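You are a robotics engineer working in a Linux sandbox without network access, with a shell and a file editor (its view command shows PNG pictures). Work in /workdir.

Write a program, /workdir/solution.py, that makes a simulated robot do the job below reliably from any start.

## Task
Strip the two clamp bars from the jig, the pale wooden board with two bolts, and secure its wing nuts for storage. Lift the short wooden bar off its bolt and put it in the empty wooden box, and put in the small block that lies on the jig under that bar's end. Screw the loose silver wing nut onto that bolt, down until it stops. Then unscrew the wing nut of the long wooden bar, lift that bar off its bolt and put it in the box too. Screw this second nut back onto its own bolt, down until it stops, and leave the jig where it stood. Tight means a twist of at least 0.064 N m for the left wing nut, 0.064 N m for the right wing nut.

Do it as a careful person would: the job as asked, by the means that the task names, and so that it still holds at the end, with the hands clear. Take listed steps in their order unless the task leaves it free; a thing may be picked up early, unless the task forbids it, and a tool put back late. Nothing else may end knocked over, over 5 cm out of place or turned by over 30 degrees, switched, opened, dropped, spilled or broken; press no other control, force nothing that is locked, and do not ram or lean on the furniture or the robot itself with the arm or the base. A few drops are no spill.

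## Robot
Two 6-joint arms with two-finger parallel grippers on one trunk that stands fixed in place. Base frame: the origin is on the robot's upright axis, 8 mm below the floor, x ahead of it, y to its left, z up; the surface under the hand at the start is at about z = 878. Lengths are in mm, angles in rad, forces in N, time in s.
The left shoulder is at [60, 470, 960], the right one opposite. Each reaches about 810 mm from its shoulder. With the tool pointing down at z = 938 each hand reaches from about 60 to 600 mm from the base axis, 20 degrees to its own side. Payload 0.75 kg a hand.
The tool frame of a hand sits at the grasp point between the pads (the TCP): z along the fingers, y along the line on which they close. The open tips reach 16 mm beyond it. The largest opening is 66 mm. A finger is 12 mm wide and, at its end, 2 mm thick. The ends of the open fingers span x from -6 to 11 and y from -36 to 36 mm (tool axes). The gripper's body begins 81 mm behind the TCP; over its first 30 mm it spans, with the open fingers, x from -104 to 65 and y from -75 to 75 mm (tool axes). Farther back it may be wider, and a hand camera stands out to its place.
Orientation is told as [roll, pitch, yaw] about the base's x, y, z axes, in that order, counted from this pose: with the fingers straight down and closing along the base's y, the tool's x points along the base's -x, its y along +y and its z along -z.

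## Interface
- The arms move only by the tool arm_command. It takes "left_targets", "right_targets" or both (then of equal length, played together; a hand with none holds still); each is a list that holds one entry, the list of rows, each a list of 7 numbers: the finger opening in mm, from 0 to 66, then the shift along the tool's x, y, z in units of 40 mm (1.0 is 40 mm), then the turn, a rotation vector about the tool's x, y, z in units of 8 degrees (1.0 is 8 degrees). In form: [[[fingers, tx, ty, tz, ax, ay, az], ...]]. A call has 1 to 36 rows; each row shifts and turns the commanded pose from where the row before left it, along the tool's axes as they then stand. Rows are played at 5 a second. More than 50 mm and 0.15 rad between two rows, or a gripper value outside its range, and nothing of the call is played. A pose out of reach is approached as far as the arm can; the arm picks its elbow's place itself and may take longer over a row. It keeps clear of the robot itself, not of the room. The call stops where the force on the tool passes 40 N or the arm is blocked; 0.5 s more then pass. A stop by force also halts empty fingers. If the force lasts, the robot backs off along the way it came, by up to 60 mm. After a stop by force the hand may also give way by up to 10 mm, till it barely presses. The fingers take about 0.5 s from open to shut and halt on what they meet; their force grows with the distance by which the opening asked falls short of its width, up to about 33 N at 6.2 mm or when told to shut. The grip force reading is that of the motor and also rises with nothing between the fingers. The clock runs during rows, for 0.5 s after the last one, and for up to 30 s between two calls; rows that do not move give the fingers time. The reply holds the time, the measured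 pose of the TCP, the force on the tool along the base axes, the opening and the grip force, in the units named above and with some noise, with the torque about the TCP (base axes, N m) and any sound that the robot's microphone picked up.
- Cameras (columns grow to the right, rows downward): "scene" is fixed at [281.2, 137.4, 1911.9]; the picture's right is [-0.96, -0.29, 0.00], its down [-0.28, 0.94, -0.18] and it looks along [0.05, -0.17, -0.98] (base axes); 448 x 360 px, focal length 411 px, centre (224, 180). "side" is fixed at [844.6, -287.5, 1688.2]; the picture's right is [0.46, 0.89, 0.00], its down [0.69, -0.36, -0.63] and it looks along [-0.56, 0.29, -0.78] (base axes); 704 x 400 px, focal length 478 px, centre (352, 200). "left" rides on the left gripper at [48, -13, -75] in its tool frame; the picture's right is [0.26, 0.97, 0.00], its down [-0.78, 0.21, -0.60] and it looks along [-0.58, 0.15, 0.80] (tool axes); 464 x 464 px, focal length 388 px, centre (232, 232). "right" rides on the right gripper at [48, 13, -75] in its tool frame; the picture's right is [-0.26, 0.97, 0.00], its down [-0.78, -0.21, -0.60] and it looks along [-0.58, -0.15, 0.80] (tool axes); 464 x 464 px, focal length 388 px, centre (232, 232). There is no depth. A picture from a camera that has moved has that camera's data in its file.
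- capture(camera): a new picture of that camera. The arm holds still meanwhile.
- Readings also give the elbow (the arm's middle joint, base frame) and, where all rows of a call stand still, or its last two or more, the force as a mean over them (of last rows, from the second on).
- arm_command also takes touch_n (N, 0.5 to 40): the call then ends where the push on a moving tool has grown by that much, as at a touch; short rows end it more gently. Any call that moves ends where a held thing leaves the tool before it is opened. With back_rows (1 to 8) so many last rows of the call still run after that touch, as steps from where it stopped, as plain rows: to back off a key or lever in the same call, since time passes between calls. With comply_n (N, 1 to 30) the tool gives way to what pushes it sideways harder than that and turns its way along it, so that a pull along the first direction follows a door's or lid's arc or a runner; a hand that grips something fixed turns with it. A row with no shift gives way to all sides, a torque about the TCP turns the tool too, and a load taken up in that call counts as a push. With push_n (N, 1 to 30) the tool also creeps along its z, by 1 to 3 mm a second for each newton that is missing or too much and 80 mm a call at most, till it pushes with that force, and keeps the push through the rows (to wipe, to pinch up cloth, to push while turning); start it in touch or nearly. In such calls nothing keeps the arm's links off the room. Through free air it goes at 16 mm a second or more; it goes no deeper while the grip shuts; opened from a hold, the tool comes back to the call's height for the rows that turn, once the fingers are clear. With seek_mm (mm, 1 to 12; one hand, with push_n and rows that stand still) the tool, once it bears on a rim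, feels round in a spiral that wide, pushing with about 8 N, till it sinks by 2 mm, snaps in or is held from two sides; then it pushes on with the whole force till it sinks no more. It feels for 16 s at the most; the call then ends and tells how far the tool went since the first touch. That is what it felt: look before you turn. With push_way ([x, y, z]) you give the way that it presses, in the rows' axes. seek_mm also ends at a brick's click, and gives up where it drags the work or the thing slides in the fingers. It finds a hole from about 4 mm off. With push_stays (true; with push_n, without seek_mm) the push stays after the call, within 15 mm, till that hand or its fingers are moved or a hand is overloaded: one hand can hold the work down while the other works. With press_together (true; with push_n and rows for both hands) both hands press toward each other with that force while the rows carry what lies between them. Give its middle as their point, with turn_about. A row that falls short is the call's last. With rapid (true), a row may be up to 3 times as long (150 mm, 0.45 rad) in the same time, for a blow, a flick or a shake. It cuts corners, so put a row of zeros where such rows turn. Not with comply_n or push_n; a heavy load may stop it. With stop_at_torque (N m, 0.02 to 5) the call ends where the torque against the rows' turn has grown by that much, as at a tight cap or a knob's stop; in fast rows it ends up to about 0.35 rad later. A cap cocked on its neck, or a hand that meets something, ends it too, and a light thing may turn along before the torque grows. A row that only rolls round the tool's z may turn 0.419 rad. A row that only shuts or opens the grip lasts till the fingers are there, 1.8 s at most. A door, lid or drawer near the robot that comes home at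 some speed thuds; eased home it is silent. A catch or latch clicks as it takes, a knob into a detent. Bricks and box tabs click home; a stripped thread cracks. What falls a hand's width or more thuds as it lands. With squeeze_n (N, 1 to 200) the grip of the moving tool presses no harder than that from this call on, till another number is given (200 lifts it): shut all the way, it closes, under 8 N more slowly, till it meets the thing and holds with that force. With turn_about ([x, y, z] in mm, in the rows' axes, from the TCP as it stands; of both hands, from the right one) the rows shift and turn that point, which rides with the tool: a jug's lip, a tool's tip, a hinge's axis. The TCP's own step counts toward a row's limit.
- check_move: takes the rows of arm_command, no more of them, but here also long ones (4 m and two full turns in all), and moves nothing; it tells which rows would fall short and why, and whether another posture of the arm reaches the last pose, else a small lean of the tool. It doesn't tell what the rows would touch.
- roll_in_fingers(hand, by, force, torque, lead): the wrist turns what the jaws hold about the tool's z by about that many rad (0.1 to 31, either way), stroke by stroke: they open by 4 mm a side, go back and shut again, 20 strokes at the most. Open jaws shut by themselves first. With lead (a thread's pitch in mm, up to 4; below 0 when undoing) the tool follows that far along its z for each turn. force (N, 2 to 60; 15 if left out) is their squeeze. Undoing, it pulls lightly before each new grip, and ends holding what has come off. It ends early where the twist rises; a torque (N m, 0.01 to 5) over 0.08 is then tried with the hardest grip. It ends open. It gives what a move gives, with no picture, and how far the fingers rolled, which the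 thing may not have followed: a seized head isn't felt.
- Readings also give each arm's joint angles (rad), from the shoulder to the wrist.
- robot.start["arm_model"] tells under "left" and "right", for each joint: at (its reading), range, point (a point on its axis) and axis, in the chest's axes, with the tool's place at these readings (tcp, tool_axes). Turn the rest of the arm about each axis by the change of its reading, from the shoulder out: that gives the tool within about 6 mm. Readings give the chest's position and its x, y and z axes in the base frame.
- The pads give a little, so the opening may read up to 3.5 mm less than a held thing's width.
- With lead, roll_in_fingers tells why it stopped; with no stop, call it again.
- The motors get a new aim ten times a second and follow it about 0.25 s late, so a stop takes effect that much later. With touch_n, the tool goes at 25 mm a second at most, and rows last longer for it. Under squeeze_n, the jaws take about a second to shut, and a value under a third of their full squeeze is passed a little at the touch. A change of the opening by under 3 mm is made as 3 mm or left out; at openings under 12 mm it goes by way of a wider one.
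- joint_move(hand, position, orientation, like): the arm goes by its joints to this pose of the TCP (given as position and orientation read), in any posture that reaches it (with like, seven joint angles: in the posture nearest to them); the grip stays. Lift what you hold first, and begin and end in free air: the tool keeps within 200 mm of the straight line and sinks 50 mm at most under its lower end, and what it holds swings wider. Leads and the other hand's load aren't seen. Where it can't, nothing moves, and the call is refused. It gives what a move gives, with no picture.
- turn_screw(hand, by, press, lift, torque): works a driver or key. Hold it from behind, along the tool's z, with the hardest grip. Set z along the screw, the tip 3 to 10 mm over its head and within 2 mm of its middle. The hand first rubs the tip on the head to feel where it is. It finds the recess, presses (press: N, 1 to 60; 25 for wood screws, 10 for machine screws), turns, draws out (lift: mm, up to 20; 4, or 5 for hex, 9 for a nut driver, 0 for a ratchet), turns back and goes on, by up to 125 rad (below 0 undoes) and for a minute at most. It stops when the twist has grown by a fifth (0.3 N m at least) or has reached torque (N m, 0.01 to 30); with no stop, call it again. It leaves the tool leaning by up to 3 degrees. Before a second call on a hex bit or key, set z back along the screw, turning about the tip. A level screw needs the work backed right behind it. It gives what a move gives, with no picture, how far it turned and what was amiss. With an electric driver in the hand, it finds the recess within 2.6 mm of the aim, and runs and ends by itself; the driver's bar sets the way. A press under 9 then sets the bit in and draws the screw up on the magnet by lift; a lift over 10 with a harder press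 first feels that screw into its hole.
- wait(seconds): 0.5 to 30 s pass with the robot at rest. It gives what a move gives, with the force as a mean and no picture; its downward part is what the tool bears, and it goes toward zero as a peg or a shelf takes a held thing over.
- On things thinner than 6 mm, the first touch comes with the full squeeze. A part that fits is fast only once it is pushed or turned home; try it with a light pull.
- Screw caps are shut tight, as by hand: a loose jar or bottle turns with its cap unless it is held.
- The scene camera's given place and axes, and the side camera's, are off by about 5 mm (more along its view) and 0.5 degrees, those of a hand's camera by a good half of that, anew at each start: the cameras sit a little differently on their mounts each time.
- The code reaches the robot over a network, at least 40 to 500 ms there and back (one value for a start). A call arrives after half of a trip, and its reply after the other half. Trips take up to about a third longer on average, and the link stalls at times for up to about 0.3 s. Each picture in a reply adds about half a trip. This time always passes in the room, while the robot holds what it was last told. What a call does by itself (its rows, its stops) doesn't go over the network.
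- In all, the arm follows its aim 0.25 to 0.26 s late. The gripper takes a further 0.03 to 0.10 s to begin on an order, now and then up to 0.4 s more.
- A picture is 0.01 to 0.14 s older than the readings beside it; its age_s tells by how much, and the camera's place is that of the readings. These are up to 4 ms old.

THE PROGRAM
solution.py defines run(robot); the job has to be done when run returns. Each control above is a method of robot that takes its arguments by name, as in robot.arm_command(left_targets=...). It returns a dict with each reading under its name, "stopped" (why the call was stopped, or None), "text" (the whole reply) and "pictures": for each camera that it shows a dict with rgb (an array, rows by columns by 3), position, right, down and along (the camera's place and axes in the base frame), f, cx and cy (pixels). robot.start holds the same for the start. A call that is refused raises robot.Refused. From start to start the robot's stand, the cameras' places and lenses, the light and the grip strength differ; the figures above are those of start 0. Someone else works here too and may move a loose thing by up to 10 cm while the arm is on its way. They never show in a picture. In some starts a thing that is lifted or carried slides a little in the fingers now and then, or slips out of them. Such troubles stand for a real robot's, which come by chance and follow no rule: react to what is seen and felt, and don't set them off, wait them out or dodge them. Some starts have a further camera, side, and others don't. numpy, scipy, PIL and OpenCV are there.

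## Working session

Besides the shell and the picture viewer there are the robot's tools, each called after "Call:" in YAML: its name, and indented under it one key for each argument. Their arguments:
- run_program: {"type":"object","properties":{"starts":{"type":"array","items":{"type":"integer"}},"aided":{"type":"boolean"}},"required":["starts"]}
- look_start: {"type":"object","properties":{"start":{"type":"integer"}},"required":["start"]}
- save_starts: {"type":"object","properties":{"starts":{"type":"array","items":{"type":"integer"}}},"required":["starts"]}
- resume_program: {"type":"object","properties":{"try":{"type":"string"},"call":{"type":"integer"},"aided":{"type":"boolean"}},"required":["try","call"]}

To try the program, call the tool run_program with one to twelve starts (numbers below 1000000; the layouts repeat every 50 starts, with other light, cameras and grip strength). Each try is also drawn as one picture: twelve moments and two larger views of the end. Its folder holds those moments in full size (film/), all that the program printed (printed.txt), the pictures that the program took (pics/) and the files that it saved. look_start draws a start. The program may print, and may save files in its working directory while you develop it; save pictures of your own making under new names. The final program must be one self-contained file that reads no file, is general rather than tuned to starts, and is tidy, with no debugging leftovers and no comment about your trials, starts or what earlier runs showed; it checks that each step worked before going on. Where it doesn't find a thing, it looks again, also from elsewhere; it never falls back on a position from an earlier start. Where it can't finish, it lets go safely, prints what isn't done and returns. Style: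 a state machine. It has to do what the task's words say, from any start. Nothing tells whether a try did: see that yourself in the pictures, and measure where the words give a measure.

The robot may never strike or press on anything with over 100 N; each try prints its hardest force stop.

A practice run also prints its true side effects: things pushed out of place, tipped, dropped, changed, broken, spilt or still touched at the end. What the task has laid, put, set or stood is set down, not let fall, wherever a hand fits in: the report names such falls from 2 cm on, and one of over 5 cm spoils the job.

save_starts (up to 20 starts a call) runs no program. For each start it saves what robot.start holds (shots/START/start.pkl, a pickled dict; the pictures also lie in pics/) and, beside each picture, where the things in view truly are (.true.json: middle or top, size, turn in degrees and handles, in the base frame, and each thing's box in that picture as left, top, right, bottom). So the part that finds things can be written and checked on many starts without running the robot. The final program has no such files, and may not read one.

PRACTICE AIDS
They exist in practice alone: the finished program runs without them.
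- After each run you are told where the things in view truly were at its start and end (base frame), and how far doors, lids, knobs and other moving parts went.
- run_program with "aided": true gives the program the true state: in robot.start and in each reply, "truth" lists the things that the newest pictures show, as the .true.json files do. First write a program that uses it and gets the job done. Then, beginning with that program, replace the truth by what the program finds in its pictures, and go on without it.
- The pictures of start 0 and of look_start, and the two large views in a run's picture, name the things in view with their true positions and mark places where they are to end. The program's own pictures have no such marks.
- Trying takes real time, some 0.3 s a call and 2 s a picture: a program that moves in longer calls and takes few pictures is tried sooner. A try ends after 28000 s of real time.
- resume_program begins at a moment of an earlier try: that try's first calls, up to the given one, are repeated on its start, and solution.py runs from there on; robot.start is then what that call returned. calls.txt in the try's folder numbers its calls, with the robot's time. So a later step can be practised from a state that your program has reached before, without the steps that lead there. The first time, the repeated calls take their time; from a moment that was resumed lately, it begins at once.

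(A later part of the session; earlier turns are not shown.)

```bash
cd /workdir; mkdir -p dev; cat > dev/summ.py <<'E'
import json,glob,os,pickle
for s in range(50):
    T={}
    p=f'shots/{s}/pics/'
    if not os.path.exists(p): continue
    th=json.load(open(p+'000_scene.true.json'))['things']
    d=pickle.load(open(f'shots/{s}/start.pkl','rb'))
    line=f"{s} side={'side' in d['pictures']} "
    oth=[]
    for t in th:
        if 'centre' not in t: continue
        n=t['name']
        ab={'short hold-down bar':'S','heel block':'H','small parts jig':'J','long hold-down bar':'L','right wing nut':'RN','left wing nut':'LN','kit box':'B'}.get(n)
        if ab: T[ab]=t
        else: oth.append(n)
    print(line, d['left_position'], d['right_position'], set(oth))
    print('   ',' '.join(f"{k}{[int(v) for v in t['centre']]}{[int(v) for v in t['size']]}y{t['yaw']:.0f}t{t['tilt']}" for k,t in sorted(T.items())))
E
python3 dev/summ.py
```

```text
0 side=True  [263.9, 122.5, 1123.8] [265.4, -116.9, 1124.3] {'pine offcut'}
    B[435, -195, 908][240, 140, 60]y-93t0 H[418, -24, 901][36, 21, 14]y-62t5 J[427, 135, 912][356, 185, 72]y-93t5 L[418, 104, 900][172, 27, 12]y-39t5 LN[420, 101, 928][19, 26, 16]y-93t5 RN[310, -90, 886][30, 17, 16]y-93t0 S[405, 2, 912][105, 27, 12]y-34t11
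1 side=True  [328.0, 260.2, 1107.0] [287.7, -41.3, 1105.1] {'pine offcut'}
    B[468, -83, 891][240, 140, 60]y-84t0 H[427, 85, 884][36, 21, 14]y-54t5 J[412, 243, 895][356, 185, 72]y-84t5 L[408, 211, 883][172, 27, 12]y-30t5 LN[410, 208, 911][19, 26, 16]y-84t5 RN[329, 4, 869][30, 17, 16]y-84t0 S[410, 109, 895][105, 27, 12]y-25t11
2 side=True  [305.9, 180.0, 1109.5] [266.8, -114.9, 1109.3] {'pine offcut'}
    B[486, -176, 893][240, 140, 60]y-85t0 H[445, -8, 887][36, 21, 14]y-54t5 J[431, 151, 898][356, 185, 72]y-85t5 L[427, 118, 885][172, 27, 12]y-31t5 LN[429, 116, 914][19, 26, 16]y-85t5 RN[347, -89, 871][30, 17, 16]y-85t0 S[428, 16, 897][105, 27, 12]y-26t11
3 side=True  [313.0, 166.4, 1109.0] [277.0, -86.5, 1108.9] {'pine offcut'}
    B[361, -155, 893][240, 140, 60]y-90t0 H[337, 15, 886][36, 21, 14]y-60t5 J[339, 175, 897][356, 185, 72]y-90t5 L[331, 143, 885][172, 27, 12]y-36t5 LN[333, 140, 913][19, 26, 16]y-90t5 RN[231, -55, 871][30, 17, 16]y-90t0 S[323, 41, 897][105, 27, 12]y-31t11
4 side=True  [306.3, 179.3, 1124.9] [278.9, -80.7, 1123.6] {'pine offcut'}
    B[439, -187, 908][240, 140, 60]y-88t0 H[407, -18, 902][36, 21, 14]y-57t5 J[402, 142, 913][356, 185, 72]y-88t5 L[395, 110, 900][172, 27, 12]y-34t5 LN[397, 107, 929][19, 26, 16]y-88t5 RN[305, -92, 886][30, 17, 16]y-88t0 S[392, 8, 912][105, 27, 12]y-29t11
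5 side=True  [261.9, 124.6, 1110.0] [275.1, -92.6, 1110.0] {'pine offcut'}
    B[408, -186, 894][240, 140, 60]y-93t0 H[393, -14, 888][36, 21, 14]y-63t5 J[404, 145, 899][356, 185, 72]y-93t5 L[395, 113, 886][172, 27, 12]y-40t5 LN[396, 111, 915][19, 26, 16]y-93t5 RN[284, -78, 872][30, 17, 16]y-93t0 S[381, 12, 898][105, 27, 12]y-35t11
6 side=True  [260.3, 129.5, 1120.1] [278.4, -82.2, 1120.3] {'pine offcut'}
    B[447, -190, 904][240, 140, 60]y-86t0 H[411, -21, 898][36, 21, 14]y-56t5 J[402, 138, 909][356, 185, 72]y-86t5 L[396, 105, 896][172, 27, 12]y-32t5 LN[398, 103, 925][19, 26, 16]y-86t5 RN[310, -99, 883][30, 17, 16]y-86t0 S[395, 3, 909][105, 27, 12]y-27t11
7 side=True  [311.2, 169.3, 1111.0] [279.2, -79.5, 1109.9] {'pine offcut'}
    B[468, -133, 895][240, 140, 60]y-93t0 H[452, 39, 889][36, 21, 14]y-63t5 J[462, 198, 900][356, 185, 72]y-93t5 L[453, 166, 887][172, 27, 12]y-39t5 LN[454, 164, 916][19, 26, 16]y-93t5 RN[343, -26, 874][30, 17, 16]y-93t0 S[439, 65, 900][105, 27, 12]y-34t11
8 side=True  [265.8, 116.6, 1119.6] [266.5, -114.7, 1120.5] {'pine offcut'}
    B[426, -179, 904][240, 140, 60]y-94t0 H[411, -7, 898][36, 21, 14]y-63t5 J[423, 152, 909][356, 185, 72]y-94t5 L[413, 120, 896][172, 27, 12]y-40t5 LN[415, 118, 925][19, 26, 16]y-94t5 RN[302, -71, 882][30, 17, 16]y-94t0 S[399, 19, 908][105, 27, 12]y-35t11
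9 side=True  [302.6, 183.9, 1116.6] [271.4, -104.1, 1116.0] {'pine offcut'}
    B[474, -170, 900][240, 140, 60]y-85t0 H[435, -2, 894][36, 21, 14]y-55t5 J[423, 157, 905][356, 185, 72]y-85t5 L[418, 124, 892][172, 27, 12]y-31t5 LN[420, 122, 921][19, 26, 16]y-85t5 RN[336, -82, 878][30, 17, 16]y-85t0 S[419, 22, 904][105, 27, 12]y-26t11
10 side=True  [311.4, 168.5, 1113.7] [283.8, -62.1, 1112.1] set()
    B[492, -141, 898][240, 140, 60]y-86t0 H[455, 28, 891][36, 21, 14]y-56t5 J[445, 187, 903][356, 185, 72]y-86t5 L[440, 154, 890][172, 27, 12]y-32t5 LN[441, 152, 919][19, 26, 16]y-86t5 RN[355, -50, 876][30, 17, 16]y-86t0 S[439, 52, 902][105, 27, 12]y-27t11
11 side=True  [269.0, 110.5, 1108.1] [311.5, -168.6, 1108.6] {'pine offcut'}
    B[411, -208, 893][240, 140, 60]y-88t0 H[381, -39, 886][36, 21, 14]y-58t5 J[378, 121, 898][356, 185, 72]y-88t5 L[371, 89, 885][172, 27, 12]y-34t5 LN[373, 86, 914][19, 26, 16]y-88t5 RN[278, -112, 871][30, 17, 16]y-88t0 S[366, -13, 897][105, 27, 12]y-29t11
12 side=True  [265.6, 117.0, 1107.6] [270.6, -103.8, 1108.2] {'pine offcut'}
    B[419, -176, 892][240, 140, 60]y-89t0 H[391, -6, 886][36, 21, 14]y-59t5 J[390, 153, 897][356, 185, 72]y-89t5 L[383, 121, 884][172, 27, 12]y-35t5 LN[384, 119, 913][19, 26, 16]y-89t5 RN[287, -79, 871][30, 17, 16]y-89t0 S[376, 19, 897][105, 27, 12]y-30t11
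13 side=True  [311.3, 169.8, 1107.3] [280.0, -77.9, 1131.6] {'pine offcut'}
    B[395, -169, 891][240, 140, 60]y-93t0 H[379, 3, 884][36, 21, 14]y-63t5 J[388, 162, 895][356, 185, 72]y-93t5 L[379, 130, 883][172, 27, 12]y-39t5 LN[380, 128, 911][19, 26, 16]y-93t5 RN[270, -63, 869][30, 17, 16]y-93t0 S[366, 29, 895][105, 27, 12]y-34t11
14 side=True  [262.6, 124.9, 1121.9] [273.1, -98.6, 1120.3] {'pine offcut'}
    B[476, -189, 905][240, 140, 60]y-91t0 H[454, -18, 899][36, 21, 14]y-61t5 J[458, 142, 910][356, 185, 72]y-91t5 L[450, 110, 897][172, 27, 12]y-37t5 LN[452, 107, 926][19, 26, 16]y-91t5 RN[348, -87, 884][30, 17, 16]y-91t0 S[440, 8, 910][105, 27, 12]y-32t11
15 side=True  [273.3, 98.9, 1121.1] [313.5, -164.7, 1121.7] set()
    B[570, -258, 905][240, 140, 60]y-90t0 H[546, -87, 899][36, 21, 14]y-60t5 J[549, 72, 910][356, 185, 72]y-90t5 L[541, 40, 897][172, 27, 12]y-37t5 LN[543, 38, 926][19, 26, 16]y-90t5 RN[440, -157, 884][30, 17, 16]y-90t0 S[532, -61, 910][105, 27, 12]y-32t11
16 side=True  [283.1, 65.1, 1111.0] [312.5, -166.9, 1111.5] {'pine offcut'}
    B[411, -256, 895][240, 140, 60]y-93t0 H[397, -84, 889][36, 21, 14]y-63t5 J[408, 75, 900][356, 185, 72]y-94t5 L[399, 44, 887][172, 27, 12]y-40t5 LN[400, 41, 916][19, 26, 16]y-94t5 RN[287, -148, 874][30, 17, 16]y-93t0 S[384, -57, 900][105, 27, 12]y-35t11
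17 side=True  [295.5, 195.1, 1121.8] [300.3, -470.1, 1157.4] {'sanding block'}
    B[451, -94, 905][240, 140, 60]y-83t0 H[406, 72, 898][36, 21, 14]y-53t5 J[388, 231, 910][356, 185, 72]y-83t5 L[385, 198, 897][172, 27, 12]y-29t5 LN[387, 196, 926][19, 26, 16]y-83t5 RN[310, -10, 883][30, 17, 16]y-83t0 S[389, 96, 909][105, 27, 12]y-24t11
18 side=True  [270.0, 108.1, 1108.0] [261.6, -126.5, 1108.0] {'pine offcut'}
    B[385, -243, 892][240, 140, 60]y-94t0 H[371, -71, 885][36, 21, 14]y-63t5 J[383, 88, 897][356, 185, 72]y-94t5 L[373, 56, 884][172, 27, 12]y-40t5 LN[375, 54, 913][19, 26, 16]y-94t5 RN[261, -135, 870][30, 17, 16]y-94t0 S[358, -45, 896][105, 27, 12]y-35t11
19 side=True  [273.6, 99.1, 1123.6] [273.1, -97.6, 1123.6] {'pine offcut'}
    B[416, -210, 908][240, 140, 60]y-90t0 H[390, -39, 901][36, 21, 14]y-59t5 J[391, 120, 913][356, 185, 72]y-90t5 L[383, 88, 900][172, 27, 12]y-36t5 LN[385, 86, 929][19, 26, 16]y-90t5 RN[286, -111, 886][30, 17, 16]y-90t0 S[376, -14, 912][105, 27, 12]y-31t11
20 side=True  [297.0, 193.9, 1119.3] [284.0, -60.8, 1119.3] set()
    B[511, -125, 904][240, 140, 60]y-94t0 H[498, 47, 897][36, 21, 14]y-64t5 J[511, 206, 908][356, 185, 72]y-94t5 L[501, 174, 895][172, 27, 12]y-40t5 LN[502, 172, 924][19, 26, 16]y-94t5 RN[388, -17, 882][30, 17, 16]y-94t0 S[486, 73, 908][105, 27, 12]y-35t11
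21 side=True  [313.5, 166.4, 1114.5] [276.2, -90.0, 1113.8] {'pine offcut'}
    B[421, -153, 899][240, 140, 60]y-87t0 H[387, 16, 893][36, 21, 14]y-57t5 J[380, 175, 904][356, 185, 72]y-87t5 L[374, 143, 891][172, 27, 12]y-33t5 LN[376, 140, 920][19, 26, 16]y-87t5 RN[286, -60, 877][30, 17, 16]y-87t0 S[371, 41, 903][105, 27, 12]y-28t11
22 side=True  [256.0, 135.8, 1157.4] [283.1, -66.7, 1121.7] {'pine offcut'}
    B[441, -155, 907][240, 140, 60]y-86t0 H[404, 13, 900][36, 21, 14]y-55t5 J[394, 172, 911][356, 185, 72]y-86t5 L[388, 139, 898][172, 27, 12]y-32t5 LN[390, 137, 927][19, 26, 16]y-86t5 RN[304, -65, 885][30, 17, 16]y-86t0 S[388, 37, 911][105, 27, 12]y-27t11
23 side=True  [271.1, 104.9, 1125.2] [266.3, -116.2, 1125.6] set()
    B[498, -235, 909][240, 140, 60]y-96t0 H[491, -63, 903][36, 21, 14]y-65t5 J[508, 95, 914][356, 185, 72]y-96t5 L[497, 64, 901][172, 27, 12]y-42t5 LN[499, 61, 930][19, 26, 16]y-96t5 RN[379, -123, 887][30, 17, 16]y-96t0 S[479, -36, 913][105, 27, 12]y-37t11
24 side=True  [307.0, 177.8, 1148.4] [278.2, -83.5, 1114.4] {'pine offcut'}
    B[422, -182, 900][240, 140, 60]y-95t0 H[411, -10, 893][36, 21, 14]y-64t5 J[426, 149, 904][356, 185, 72]y-95t5 L[415, 117, 891][172, 27, 12]y-41t5 LN[417, 115, 920][19, 26, 16]y-95t5 RN[301, -72, 878][30, 17, 16]y-95t0 S[399, 16, 904][105, 27, 12]y-36t11
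25 side=True  [272.6, 100.0, 1135.5] [275.3, -91.7, 1112.5] {'pine offcut'}
    B[390, -208, 897][240, 140, 60]y-92t0 H[370, -37, 891][36, 21, 14]y-61t5 J[376, 122, 902][356, 185, 72]y-92t5 L[367, 90, 889][172, 27, 12]y-38t5 LN[369, 88, 918][19, 26, 16]y-92t5 RN[263, -105, 875][30, 17, 16]y-92t0 S[356, -11, 901][105, 27, 12]y-33t11
26 side=True  [278.8, 81.6, 1127.1] [304.5, -180.5, 1137.2] {'pine offcut'}
    B[417, -233, 891][240, 140, 60]y-93t0 H[402, -61, 885][36, 21, 14]y-63t5 J[413, 98, 896][356, 185, 72]y-93t5 L[403, 66, 883][172, 27, 12]y-40t5 LN[405, 63, 912][19, 26, 16]y-93t5 RN[293, -126, 869][30, 17, 16]y-93t0 S[389, -35, 895][105, 27, 12]y-35t11
27 side=True  [265.4, 118.2, 1109.7] [272.1, -101.1, 1109.7] {'pine offcut'}
    B[376, -196, 894][240, 140, 60]y-92t0 H[357, -25, 888][36, 21, 14]y-62t5 J[363, 135, 899][356, 185, 72]y-92t5 L[355, 103, 886][172, 27, 12]y-38t5 LN[356, 100, 915][19, 26, 16]y-92t5 RN[249, -92, 872][30, 17, 16]y-92t0 S[344, 1, 898][105, 27, 12]y-33t11
28 side=True  [297.9, 192.1, 1119.7] [280.7, -76.1, 1119.1] {'pine offcut'}
    B[469, -110, 904][240, 140, 60]y-87t0 H[435, 59, 897][36, 21, 14]y-57t5 J[428, 218, 909][356, 185, 72]y-87t5 L[422, 186, 896][172, 27, 12]y-33t5 LN[423, 183, 925][19, 26, 16]y-87t5 RN[333, -18, 882][30, 17, 16]y-87t0 S[419, 83, 908][105, 27, 12]y-28t11
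29 side=True  [264.5, 119.1, 1106.6] [280.3, -76.0, 1105.4] {'pine offcut'}
    B[403, -182, 891][240, 140, 60]y-92t0 H[383, -10, 884][36, 21, 14]y-61t5 J[389, 149, 895][356, 185, 72]y-92t5 L[380, 117, 883][172, 27, 12]y-38t5 LN[382, 115, 911][19, 26, 16]y-92t5 RN[276, -78, 869][30, 17, 16]y-92t0 S[369, 16, 895][105, 27, 12]y-33t11
30 side=True  [315.2, 275.6, 1117.5] [285.9, -51.4, 1115.4] {'pine offcut'}
    B[448, -90, 900][240, 140, 60]y-84t0 H[404, 77, 894][36, 21, 14]y-53t5 J[388, 236, 905][356, 185, 72]y-84t5 L[384, 203, 892][172, 27, 12]y-30t5 LN[386, 201, 921][19, 26, 16]y-84t5 RN[307, -5, 878][30, 17, 16]y-84t0 S[387, 101, 904][105, 27, 12]y-25t11
31 side=True  [288.4, 206.5, 1115.6] [285.0, -55.3, 1113.4] {'pine offcut'}
    B[423, -132, 899][240, 140, 60]y-87t0 H[389, 37, 892][36, 21, 14]y-57t5 J[382, 197, 903][356, 185, 72]y-87t5 L[376, 164, 890][172, 27, 12]y-33t5 LN[378, 162, 919][19, 26, 16]y-87t5 RN[288, -39, 877][30, 17, 16]y-87t0 S[373, 62, 903][105, 27, 12]y-28t11
32 side=True  [314.1, 164.4, 1108.6] [261.0, -125.3, 1108.8] {'pine offcut'}
    B[395, -198, 892][240, 140, 60]y-94t0 H[381, -26, 886][36, 21, 14]y-63t5 J[393, 133, 897][356, 185, 72]y-94t5 L[383, 102, 884][172, 27, 12]y-40t5 LN[385, 99, 913][19, 26, 16]y-94t5 RN[272, -90, 871][30, 17, 16]y-94t0 S[369, 1, 897][105, 27, 12]y-35t11
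33 side=True  [263.6, 122.8, 1143.5] [281.1, -73.5, 1130.9] {'pine offcut'}
    B[430, -170, 895][240, 140, 60]y-88t0 H[400, -1, 889][36, 21, 14]y-58t5 J[397, 159, 900][356, 185, 72]y-88t5 L[390, 127, 887][172, 27, 12]y-35t5 LN[392, 124, 916][19, 26, 16]y-88t5 RN[297, -74, 874][30, 17, 16]y-88t0 S[385, 25, 900][105, 27, 12]y-30t11
34 side=True  [263.8, 121.5, 1122.8] [281.4, -72.5, 1121.2] {'pine offcut'}
    B[428, -152, 906][240, 140, 60]y-86t0 H[392, 17, 900][36, 21, 14]y-56t5 J[384, 176, 911][356, 185, 72]y-86t5 L[378, 143, 898][172, 27, 12]y-33t5 LN[380, 141, 927][19, 26, 16]y-86t5 RN[292, -60, 884][30, 17, 16]y-86t0 S[377, 41, 910][105, 27, 12]y-28t11
35 side=True  [279.7, 78.8, 1118.0] [258.2, -131.7, 1145.7] set()
    B[476, -250, 903][240, 140, 60]y-97t0 H[471, -78, 896][36, 21, 14]y-66t5 J[491, 80, 907][356, 185, 72]y-97t5 L[480, 49, 895][172, 27, 12]y-43t5 LN[481, 47, 923][19, 26, 16]y-97t5 RN[358, -136, 881][30, 17, 16]y-97t0 S[460, -51, 907][105, 27, 12]y-38t11
36 side=True  [266.1, 116.9, 1106.1] [273.1, -98.0, 1104.8] {'pine offcut'}
    B[439, -180, 890][240, 140, 60]y-94t0 H[427, -8, 883][36, 21, 14]y-64t5 J[441, 151, 895][356, 185, 72]y-94t5 L[431, 120, 882][172, 27, 12]y-41t5 LN[432, 117, 911][19, 26, 16]y-94t5 RN[317, -70, 868][30, 17, 16]y-94t0 S[415, 19, 894][105, 27, 12]y-36t11
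37 side=True  [263.9, 122.0, 1123.5] [270.7, -104.9, 1123.3] {'pine offcut'}
    B[397, -205, 907][240, 140, 60]y-91t0 H[376, -34, 901][36, 21, 14]y-61t5 J[382, 126, 912][356, 185, 72]y-91t5 L[373, 94, 899][172, 27, 12]y-38t5 LN[375, 91, 928][19, 26, 16]y-91t5 RN[269, -102, 885][30, 17, 16]y-91t0 S[363, -8, 911][105, 27, 12]y-33t11
38 side=True  [284.0, 63.6, 1124.2] [264.0, -119.4, 1124.2] {'pine offcut'}
    B[407, -240, 909][240, 140, 60]y-93t0 H[390, -68, 902][36, 21, 14]y-63t5 J[399, 91, 913][356, 185, 72]y-93t5 L[390, 59, 901][172, 27, 12]y-39t5 LN[392, 57, 929][19, 26, 16]y-93t5 RN[281, -134, 887][30, 17, 16]y-93t0 S[377, -42, 913][105, 27, 12]y-34t11
39 side=True  [258.3, 132.8, 1113.9] [275.0, -92.5, 1113.6] {'pine offcut'}
    B[384, -204, 898][240, 140, 60]y-91t0 H[364, -33, 891][36, 21, 14]y-61t5 J[369, 126, 903][356, 185, 72]y-91t5 L[361, 95, 890][172, 27, 12]y-38t5 LN[363, 92, 919][19, 26, 16]y-91t5 RN[257, -101, 876][30, 17, 16]y-91t0 S[350, -7, 902][105, 27, 12]y-33t11
40 side=True  [295.9, 194.9, 1113.1] [285.2, -54.7, 1111.6] {'pine offcut'}
    B[451, -144, 896][240, 140, 60]y-88t0 H[420, 25, 890][36, 21, 14]y-58t5 J[416, 184, 901][356, 185, 72]y-88t5 L[409, 152, 888][172, 27, 12]y-34t5 LN[411, 150, 917][19, 26, 16]y-88t5 RN[317, -49, 875][30, 17, 16]y-88t0 S[405, 50, 901][105, 27, 12]y-29t11
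41 side=True  [272.7, 101.1, 1121.5] [268.4, -110.5, 1147.7] {'pine offcut'}
    B[405, -185, 906][240, 140, 60]y-91t0 H[383, -14, 900][36, 21, 14]y-61t5 J[387, 146, 911][356, 185, 72]y-91t5 L[379, 114, 898][172, 27, 12]y-37t5 LN[381, 111, 927][19, 26, 16]y-91t5 RN[277, -83, 884][30, 17, 16]y-91t0 S[369, 12, 910][105, 27, 12]y-32t11
42 side=True  [294.3, 198.3, 1117.2] [281.3, -70.5, 1115.6] {'pine offcut'}
    B[447, -116, 900][240, 140, 60]y-85t0 H[406, 52, 893][36, 21, 14]y-54t5 J[393, 211, 905][356, 185, 72]y-85t5 L[388, 178, 892][172, 27, 12]y-31t5 LN[390, 175, 921][19, 26, 16]y-85t5 RN[308, -29, 878][30, 17, 16]y-85t0 S[390, 76, 904][105, 27, 12]y-26t11
43 side=True  [308.3, 175.1, 1123.4] [285.0, -58.8, 1122.6] {'pine offcut'}
    B[423, -143, 908][240, 140, 60]y-87t0 H[391, 26, 901][36, 21, 14]y-57t5 J[385, 185, 912][356, 185, 72]y-87t5 L[379, 153, 899][172, 27, 12]y-34t5 LN[381, 151, 928][19, 26, 16]y-87t5 RN[289, -49, 886][30, 17, 16]y-87t0 S[376, 51, 912][105, 27, 12]y-29t11
44 side=True  [309.0, 174.2, 1113.9] [274.7, -94.1, 1112.7] {'pine offcut'}
    B[418, -192, 897][240, 140, 60]y-93t0 H[403, -21, 891][36, 21, 14]y-63t5 J[414, 138, 902][356, 185, 72]y-93t5 L[404, 107, 889][172, 27, 12]y-40t5 LN[406, 104, 918][19, 26, 16]y-93t5 RN[294, -85, 875][30, 17, 16]y-93t0 S[390, 6, 901][105, 27, 12]y-35t11
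45 side=True  [265.1, 119.4, 1122.7] [276.3, -88.7, 1122.4] {'pine offcut'}
    B[413, -192, 907][240, 140, 60]y-91t0 H[390, -21, 900][36, 21, 14]y-61t5 J[395, 138, 911][356, 185, 72]y-91t5 L[387, 106, 898][172, 27, 12]y-37t5 LN[388, 104, 927][19, 26, 16]y-91t5 RN[284, -90, 885][30, 17, 16]y-91t0 S[377, 4, 911][105, 27, 12]y-32t11
46 side=True  [289.0, 205.0, 1143.3] [287.3, -47.0, 1116.1] {'pine offcut'}
    B[443, -95, 898][240, 140, 60]y-84t0 H[402, 73, 891][36, 21, 14]y-54t5 J[388, 232, 902][356, 185, 72]y-84t5 L[384, 199, 890][172, 27, 12]y-31t5 LN[386, 197, 918][19, 26, 16]y-84t5 RN[304, -8, 876][30, 17, 16]y-84t0 S[385, 97, 902][105, 27, 12]y-26t11
47 side=True  [287.8, 207.1, 1126.6] [279.1, -81.0, 1125.3] {'pine offcut'}
    B[412, -150, 909][240, 140, 60]y-88t0 H[382, 20, 903][36, 21, 14]y-58t5 J[379, 180, 914][356, 185, 72]y-88t5 L[372, 147, 901][172, 27, 12]y-35t5 LN[374, 145, 930][19, 26, 16]y-88t5 RN[279, -54, 888][30, 17, 16]y-88t0 S[367, 45, 914][105, 27, 12]y-30t11
48 side=True  [279.3, 81.6, 1120.2] [257.5, -133.6, 1121.6] {'pine offcut'}
    B[394, -219, 906][240, 140, 60]y-94t0 H[380, -47, 899][36, 21, 14]y-63t5 J[392, 112, 910][356, 185, 72]y-94t5 L[382, 80, 897][172, 27, 12]y-40t5 LN[383, 78, 926][19, 26, 16]y-94t5 RN[271, -111, 884][30, 17, 16]y-94t0 S[368, -21, 910][105, 27, 12]y-35t11
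49 side=True  [273.2, 98.2, 1119.8] [260.8, -126.0, 1120.2] {'pine offcut'}
    B[411, -211, 904][240, 140, 60]y-93t0 H[396, -39, 897][36, 21, 14]y-63t5 J[407, 120, 908][356, 185, 72]y-93t5 L[398, 89, 896][172, 27, 12]y-40t5 LN[399, 86, 924][19, 26, 16]y-93t5 RN[287, -103, 882][30, 17, 16]y-93t0 S[383, -13, 908][105, 27, 12]y-35t11
```

```bash
cd /workdir; cat > dev/mont.py <<'E'
import sys,cv2,numpy as np
def mont(files,out,cols=3,scale=1.0,crop=None,label=True):
    ims=[]
    for f in files:
        im=cv2.imread(f) if isinstance(f,str) else f
        if crop: im=im[crop[1]:crop[3],crop[0]:crop[2]]
        im=cv2.resize(im,None,fx=scale,fy=scale,interpolation=cv2.INTER_CUBIC if scale>1 else cv2.INTER_AREA)
        if label and isinstance(f,str): cv2.putText(im,f[-28:],(3,12),0,0.4,(0,255,255),1)
        ims.append(im)
    h=max(i.shape[0] for i in ims);w=max(i.shape[1] for i in ims)
    rows=(len(ims)+cols-1)//cols
    M=np.zeros((rows*h,cols*w,3),np.uint8)
    for k,i in enumerate(ims):
        M[k//cols*h:k//cols*h+i.shape[0],k%cols*w:k%cols*w+i.shape[1]]=i
    cv2.imwrite(out,M)
if __name__=='__main__':
    mont(sys.argv[4:],sys.argv[1],int(sys.argv[2]),float(sys.argv[3]))
E
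python3 dev/mont.py /tmp/a.png 4 1 shots/{0,1,2,3,10,15,17,20,23,26,30,35}/pics/000_scene.png
python3 dev/mont.py /tmp/b.png 2 1 shots/{0,1,3,15,17,20}/pics/000_side.png
python3 dev/mont.py /tmp/c.png 4 1 shots/{0,1,3,15}/pics/000_left.png shots/{0,1,3,15}/pics/000_right.png
```

```text
(no output)
```

View /tmp/a.png

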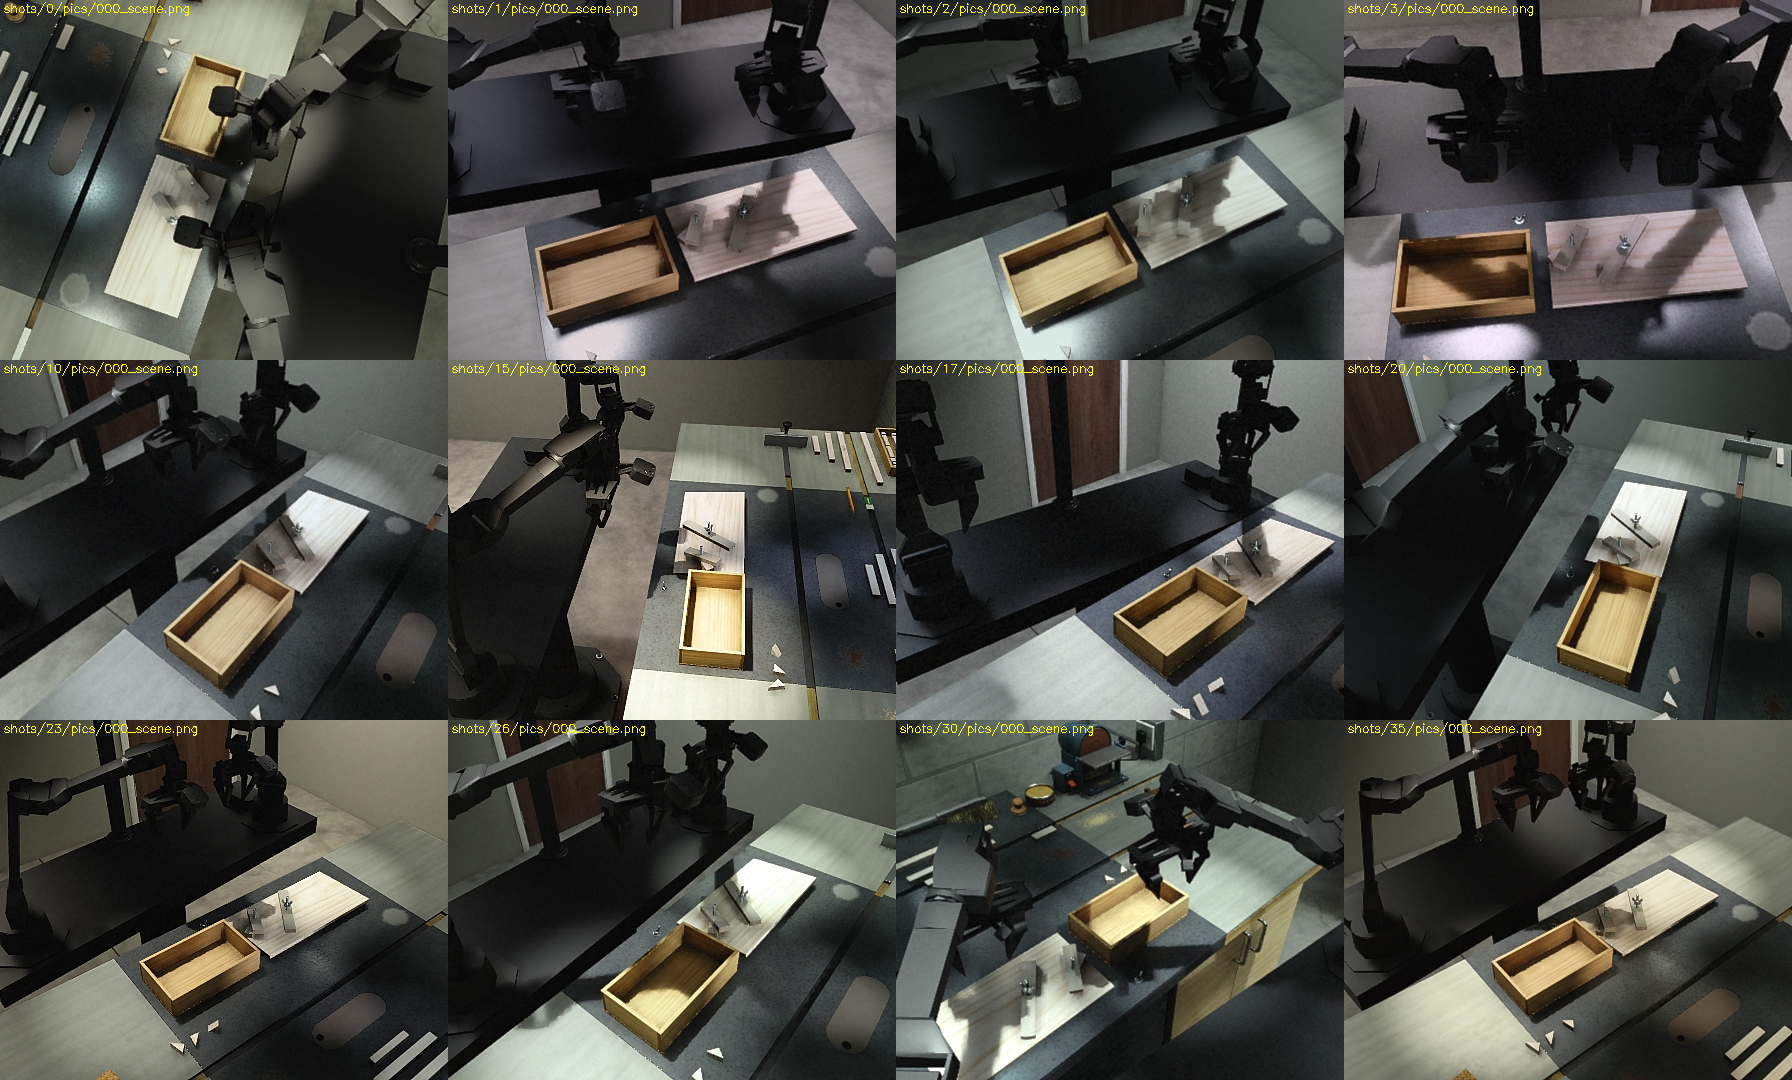

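View /tmp/b.png

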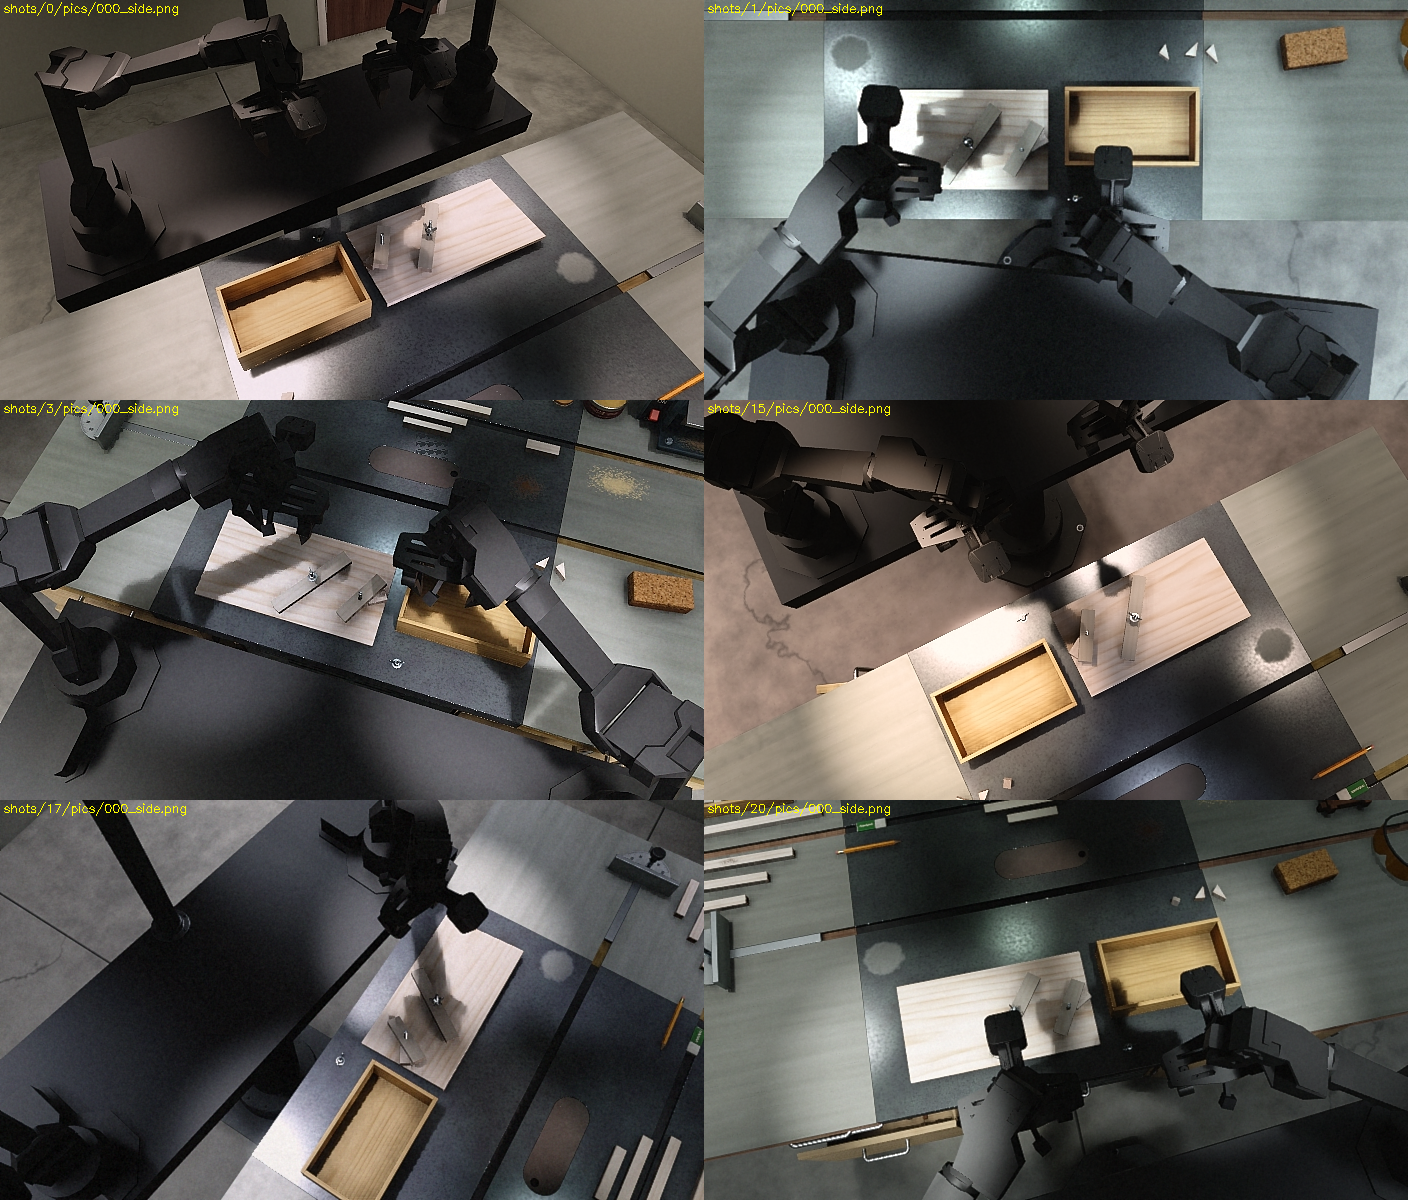

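View /tmp/c.png

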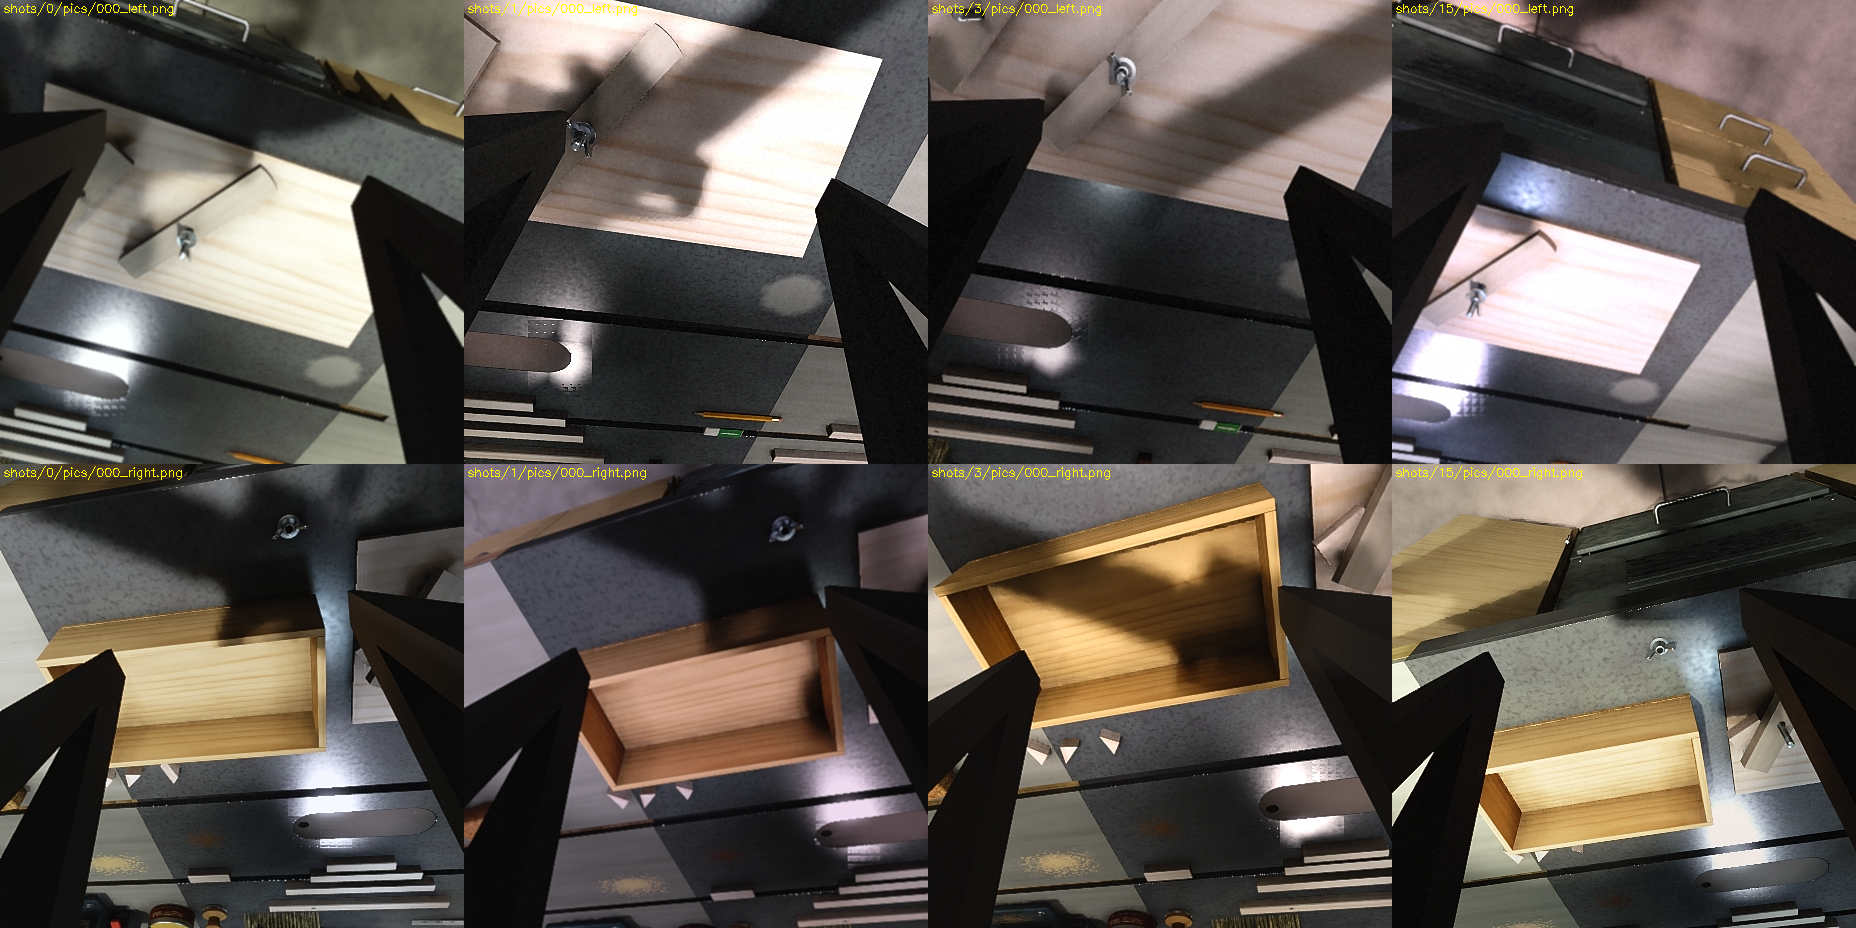

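```bash
cd /workdir; cat > dev/base0.py <<'E'
import numpy as np, pickle, cv2
from scipy.spatial.transform import Rotation as Rot
R0=np.diag([-1.,1.,-1.])
def rpy2R(o): return Rot.from_euler('xyz',o).as_matrix()@R0
def R2rpy(R): return Rot.from_matrix(R@R0).as_euler('xyz')
LOG=[]
class Arm:
    def __init__(s,robot,side):
        s.r=robot; s.side=side; s.last=robot.start; s.op=66.
        s.read(robot.start); s.cp=s.p.copy(); s.cR=s.R.copy()
    def read(s,rep):
        s.rep=rep
        if s.side+'_position' in rep:
            s.p=np.array(rep[s.side+'_position']); s.R=rpy2R(rep[s.side+'_orientation'])
            s.f=np.array(rep[s.side+'_wrist_force']); s.m=np.array(rep[s.side+'_moment']); s.w=rep[s.side+'_opening']; s.q=rep[s.side+'_joint angles']; s.g=rep[s.side+'_grasp_force']
        LOG.append(rep)
    def cmd(s,rows,**kw):
        rep=s.r.arm_command(**{s.side+'_targets':[[list(map(float,r)) for r in rows]]},**kw); s.read(rep); return rep
    def go(s,p,R=None,op=None,step=30,rstep=0.12,still=0,**kw):
        if op is not None: s.op=op
        if R is None: R=s.cR
        p=np.array(p,float)
        rv=Rot.from_matrix(s.cR.T@R).as_rotvec()
        n=max(1,int(np.ceil(np.linalg.norm(p-s.cp)/step)),int(np.ceil(np.linalg.norm(rv)/rstep)))
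        rows=[]; dp=(p-s.cp)/n; Rc=s.cR.copy()
        for i in range(n):
            rows.append([s.op,*(Rc.T@dp/40),*(rv/n/np.radians(8))]); Rc=Rc@Rot.from_rotvec(rv/n).as_matrix()
        rows+=[[s.op,0,0,0,0,0,0]]*still
        for i in range(0,len(rows),36): rep=s.cmd(rows[i:i+36],**kw)
        s.cp=p; s.cR=R
        print(s.side,'t',rep['t'],'cmd',p.round(1),'err',(s.p-p).round(1),'rerr',np.degrees(Rot.from_matrix(s.R@R.T).as_rotvec()).round(2),'f',s.f,'m',s.m,'w',s.w,'g',s.g,rep['stopped'])
        return rep
    def cap(s,cam=None):
        rep=s.r.capture(camera=cam or s.side); LOG.append(rep); return rep
def things(rep):
    return {t['name']:t for t in rep['truth'] if 'centre' in t}
def dump(): pickle.dump(LOG,open('log.pkl','wb'))
E
cat > dev/e1.py <<'E'
def run(robot):
    print(robot.start.keys()); print(robot.start['truth'])
    print([m for m in dir(robot) if not m.startswith('_')])
    T=things(robot.start)
    R=Arm(robot,'right'); L=Arm(robot,'left')
    rep=L.go([250,300,1124],R0)
    print(rep.keys(), rep['text'], rep['pictures'].keys())
    S=np.array(T['short hold-down bar']['centre']); N=np.array(T['right wing nut']['centre']); LN=np.array(T['left wing nut']['centre'])
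    for p,yaw in [(N+[0,0,100],0),(N+[0,0,45],0),(S+[-40,0,150],0),(S+[0,0,75],0),(S+[0,0,75],-0.6),(S+[0,0,75],1.0),(S+[0,0,75],2.0),(LN+[0,0,60],1.0),(LN+[0,0,60],0),(LN+[0,0,60],-1.0)]:
        R.go(p,rpy2R([0,0,yaw]))
        rep=R.cap()
    print(rep.keys(), rep['text'])
    R.go(LN+[-50,-100,200],R0)
    dump()
E
cat dev/base0.py dev/e1.py > solution.py
```

```text
(no output)
```

Call:
run_program:
  starts: [0]
  aided: true

```text
start 0: the program ran to its end; ended at 28 s after 22 calls; force stops 0; side effects: none; picture: runs/004_start0/film.png
truly, at the start (base frame, mm): short hold-down bar middle [405.0, 2.0, 912.0], turned -34.0 degrees; kit box top [435.0, -195.0, 883.0], turned -93.0 degrees; heel block middle [418.0, -24.0, 901.0], turned -62.0 degrees; small parts jig middle [427.0, 135.0, 912.0], turned -93.0 degrees; long hold-down bar middle [418.0, 104.0, 900.0], turned -39.0 degrees; right wing nut middle [310.0, -90.0, 886.0], turned -93.0 degrees; left wing nut middle [420.0, 101.0, 928.0], turned -93.0 degrees; kit box middle [435.0, -195.0, 908.0], turned -93.0 degrees; pine offcut middle [574.0, -270.0, 888.0], turned -128.0 degrees; pine offcut middle [580.0, -317.0, 885.0], turned -11.0 degrees
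truly, at the end (base frame, mm): short hold-down bar middle [406.0, -3.0, 912.0], turned -34.0 degrees; kit box top [435.0, -195.0, 883.0], turned -93.0 degrees; heel block middle [419.0, -29.0, 901.0], turned -62.0 degrees; small parts jig middle [427.0, 130.0, 912.0], turned -92.0 degrees; long hold-down bar middle [418.0, 99.0, 900.0], turned -39.0 degrees; right wing nut middle [310.0, -90.0, 886.0], turned -93.0 degrees; left wing nut middle [420.0, 96.0, 928.0], turned -92.0 degrees; kit box middle [435.0, -195.0, 908.0], turned -93.0 degrees; pine offcut middle [574.0, -270.0, 888.0], turned -128.0 degrees; pine offcut middle [580.0, -317.0, 885.0], turned -11.0 degrees; table insert middle [743.0, -29.0, 873.0], turned -93.0 degrees; pine offcut middle [569.0, -362.0, 885.0], turned -136.0 degrees; shortest gable log middle [843.0, -34.0, 885.0], turned -93.0 degrees
 the tool's z of", 'chest position', 'chest axes', 'truth', 'pictures']) t: 2.0
left_position: [251.6, 295.9, 1122.0]
left_orientation: [0.001, 0.009, 0.002]
left_wrist_force: [8.7, -8.7, 8.0]
left_moment: [0.15, 0.05, 0.07]
left_opening: 65.9
left_grasp_force: 0.1
left_joint angles: [0.735, -0.307, 0.0, 1.684, 0.005, 1.772, 0.737]
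left_elbow: [35.0, 493.1, 1263.9]
right_position: [265.4, -116.8, 1124.3]
right_orientation: [-0.009, 0.007, 0.0]
right_wrist_force: [2.5, 4.7, 4.7]
right_moment: [-0.42, 0.16, -0.03]
right_opening: 65.9
right_grasp_force: 0.0
right_joint angles: [1.042, 0.216, 0.0, 1.07, 0.002, 1.864, 1.042]
right_elbow: [121.9, -363.8, 1240.0]
left joints allow a turn about the tool's z of: [3.665, -2.269]
chest position: [-0.1, 0.0, 960.1]
chest axes: [[1.0, 0.0, 0.0], [0.0, 1.0, 0.0], [0.0, 0.0, 1.0]] dict_keys([])
right t 3.7 cmd [310. -90. 986.] err [-2.4 -1.8  9.4] rerr [ 0.69 -0.29  0.23] f [0.1 2.  5.8] m [-0.37  0.17 -0.01] w 65.9 g 0.1 None
right t 5.1 cmd [310. -90. 931.] err [-1.5 -0.7  9.2] rerr [ 0.69 -0.29  0.23] f [0.4 2.2 6.4] m [-0.36  0.18  0.02] w 65.9 g 0.0 None
right t 7.4 cmd [ 365.    2. 1062.] err [-10.9 -21.3 -25.6] rerr [-0.11  0.23  0.11] f [-5.4 -9.5 -1.4] m [ 0.24 -0.29 -0.01] w 65.9 g 0.1 None
right t 9.1 cmd [405.   2. 987.] err [-11.7 -20.4 -20.4] rerr [0.   0.23 0.  ] f [-16.6 -21.2  -5.3] m [-0.41  0.19 -0.05] w 65.9 g 0.1 None
right t 11.1 cmd [405.   2. 987.] err [-10.7 -19.  -26.7] rerr [-0.03  0.16  0.4 ] f [-5.4 -7.  -2. ] m [-0.08 -0.03  0.  ] w 65.9 g 0.1 None
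right t 15.3 cmd [405.   2. 987.] err [-10.6 -17.9 -27.4] rerr [-0.18  0.25 -0.29] f [ 9.1 10.6  4.7] m [-0.24  0.31 -0.04] w 65.9 g 0.0 None
right t 18.1 cmd [405.   2. 987.] err [-10.9 -19.  -42.3] rerr [-1.17  0.92 -0.29] f [19.5 25.8  4.6] m [-0.29  0.26 -0.01] w 65.9 g 0.1 None
right t 19.5 cmd [420. 101. 988.] err [ -24.  -109.2  -27.5] rerr [-6.000e-02  1.000e-02  5.071e+01] f [-2.2 -3.1  1.3] m [-0.32  0.19  0.01] w 65.9 g 0.1 None
right t 22.4 cmd [420. 101. 988.] err [ -24.4 -108.6  -25.9] rerr [ 0.16 -0.06 50.94] f [-4.2 -6.5 -0.6] m [ 0.3  -0.34  0.01] w 65.9 g 0.0 None
right t 25.2 cmd [420. 101. 988.] err [ -24.9 -109.   -40.3] rerr [-0.53  1.17 50.6 ] f [ 9.7 12.9  1.5] m [-0.3   0.35  0.03] w 65.9 g 0.1 None
dict_keys(['stopped', 'text', 'taken', 'truth', 'pictures']) taken
right t 27.4 cmd [3.700e+02 1.000e+00 1.128e+03] err [  44.7  -52.4 -128.9] rerr [-1.33  1.93 19.61] f [ 3.1  4.9 -6. ] m [ 0.07 -0.02 -0.03] w 65.9 g 0.1 None
```

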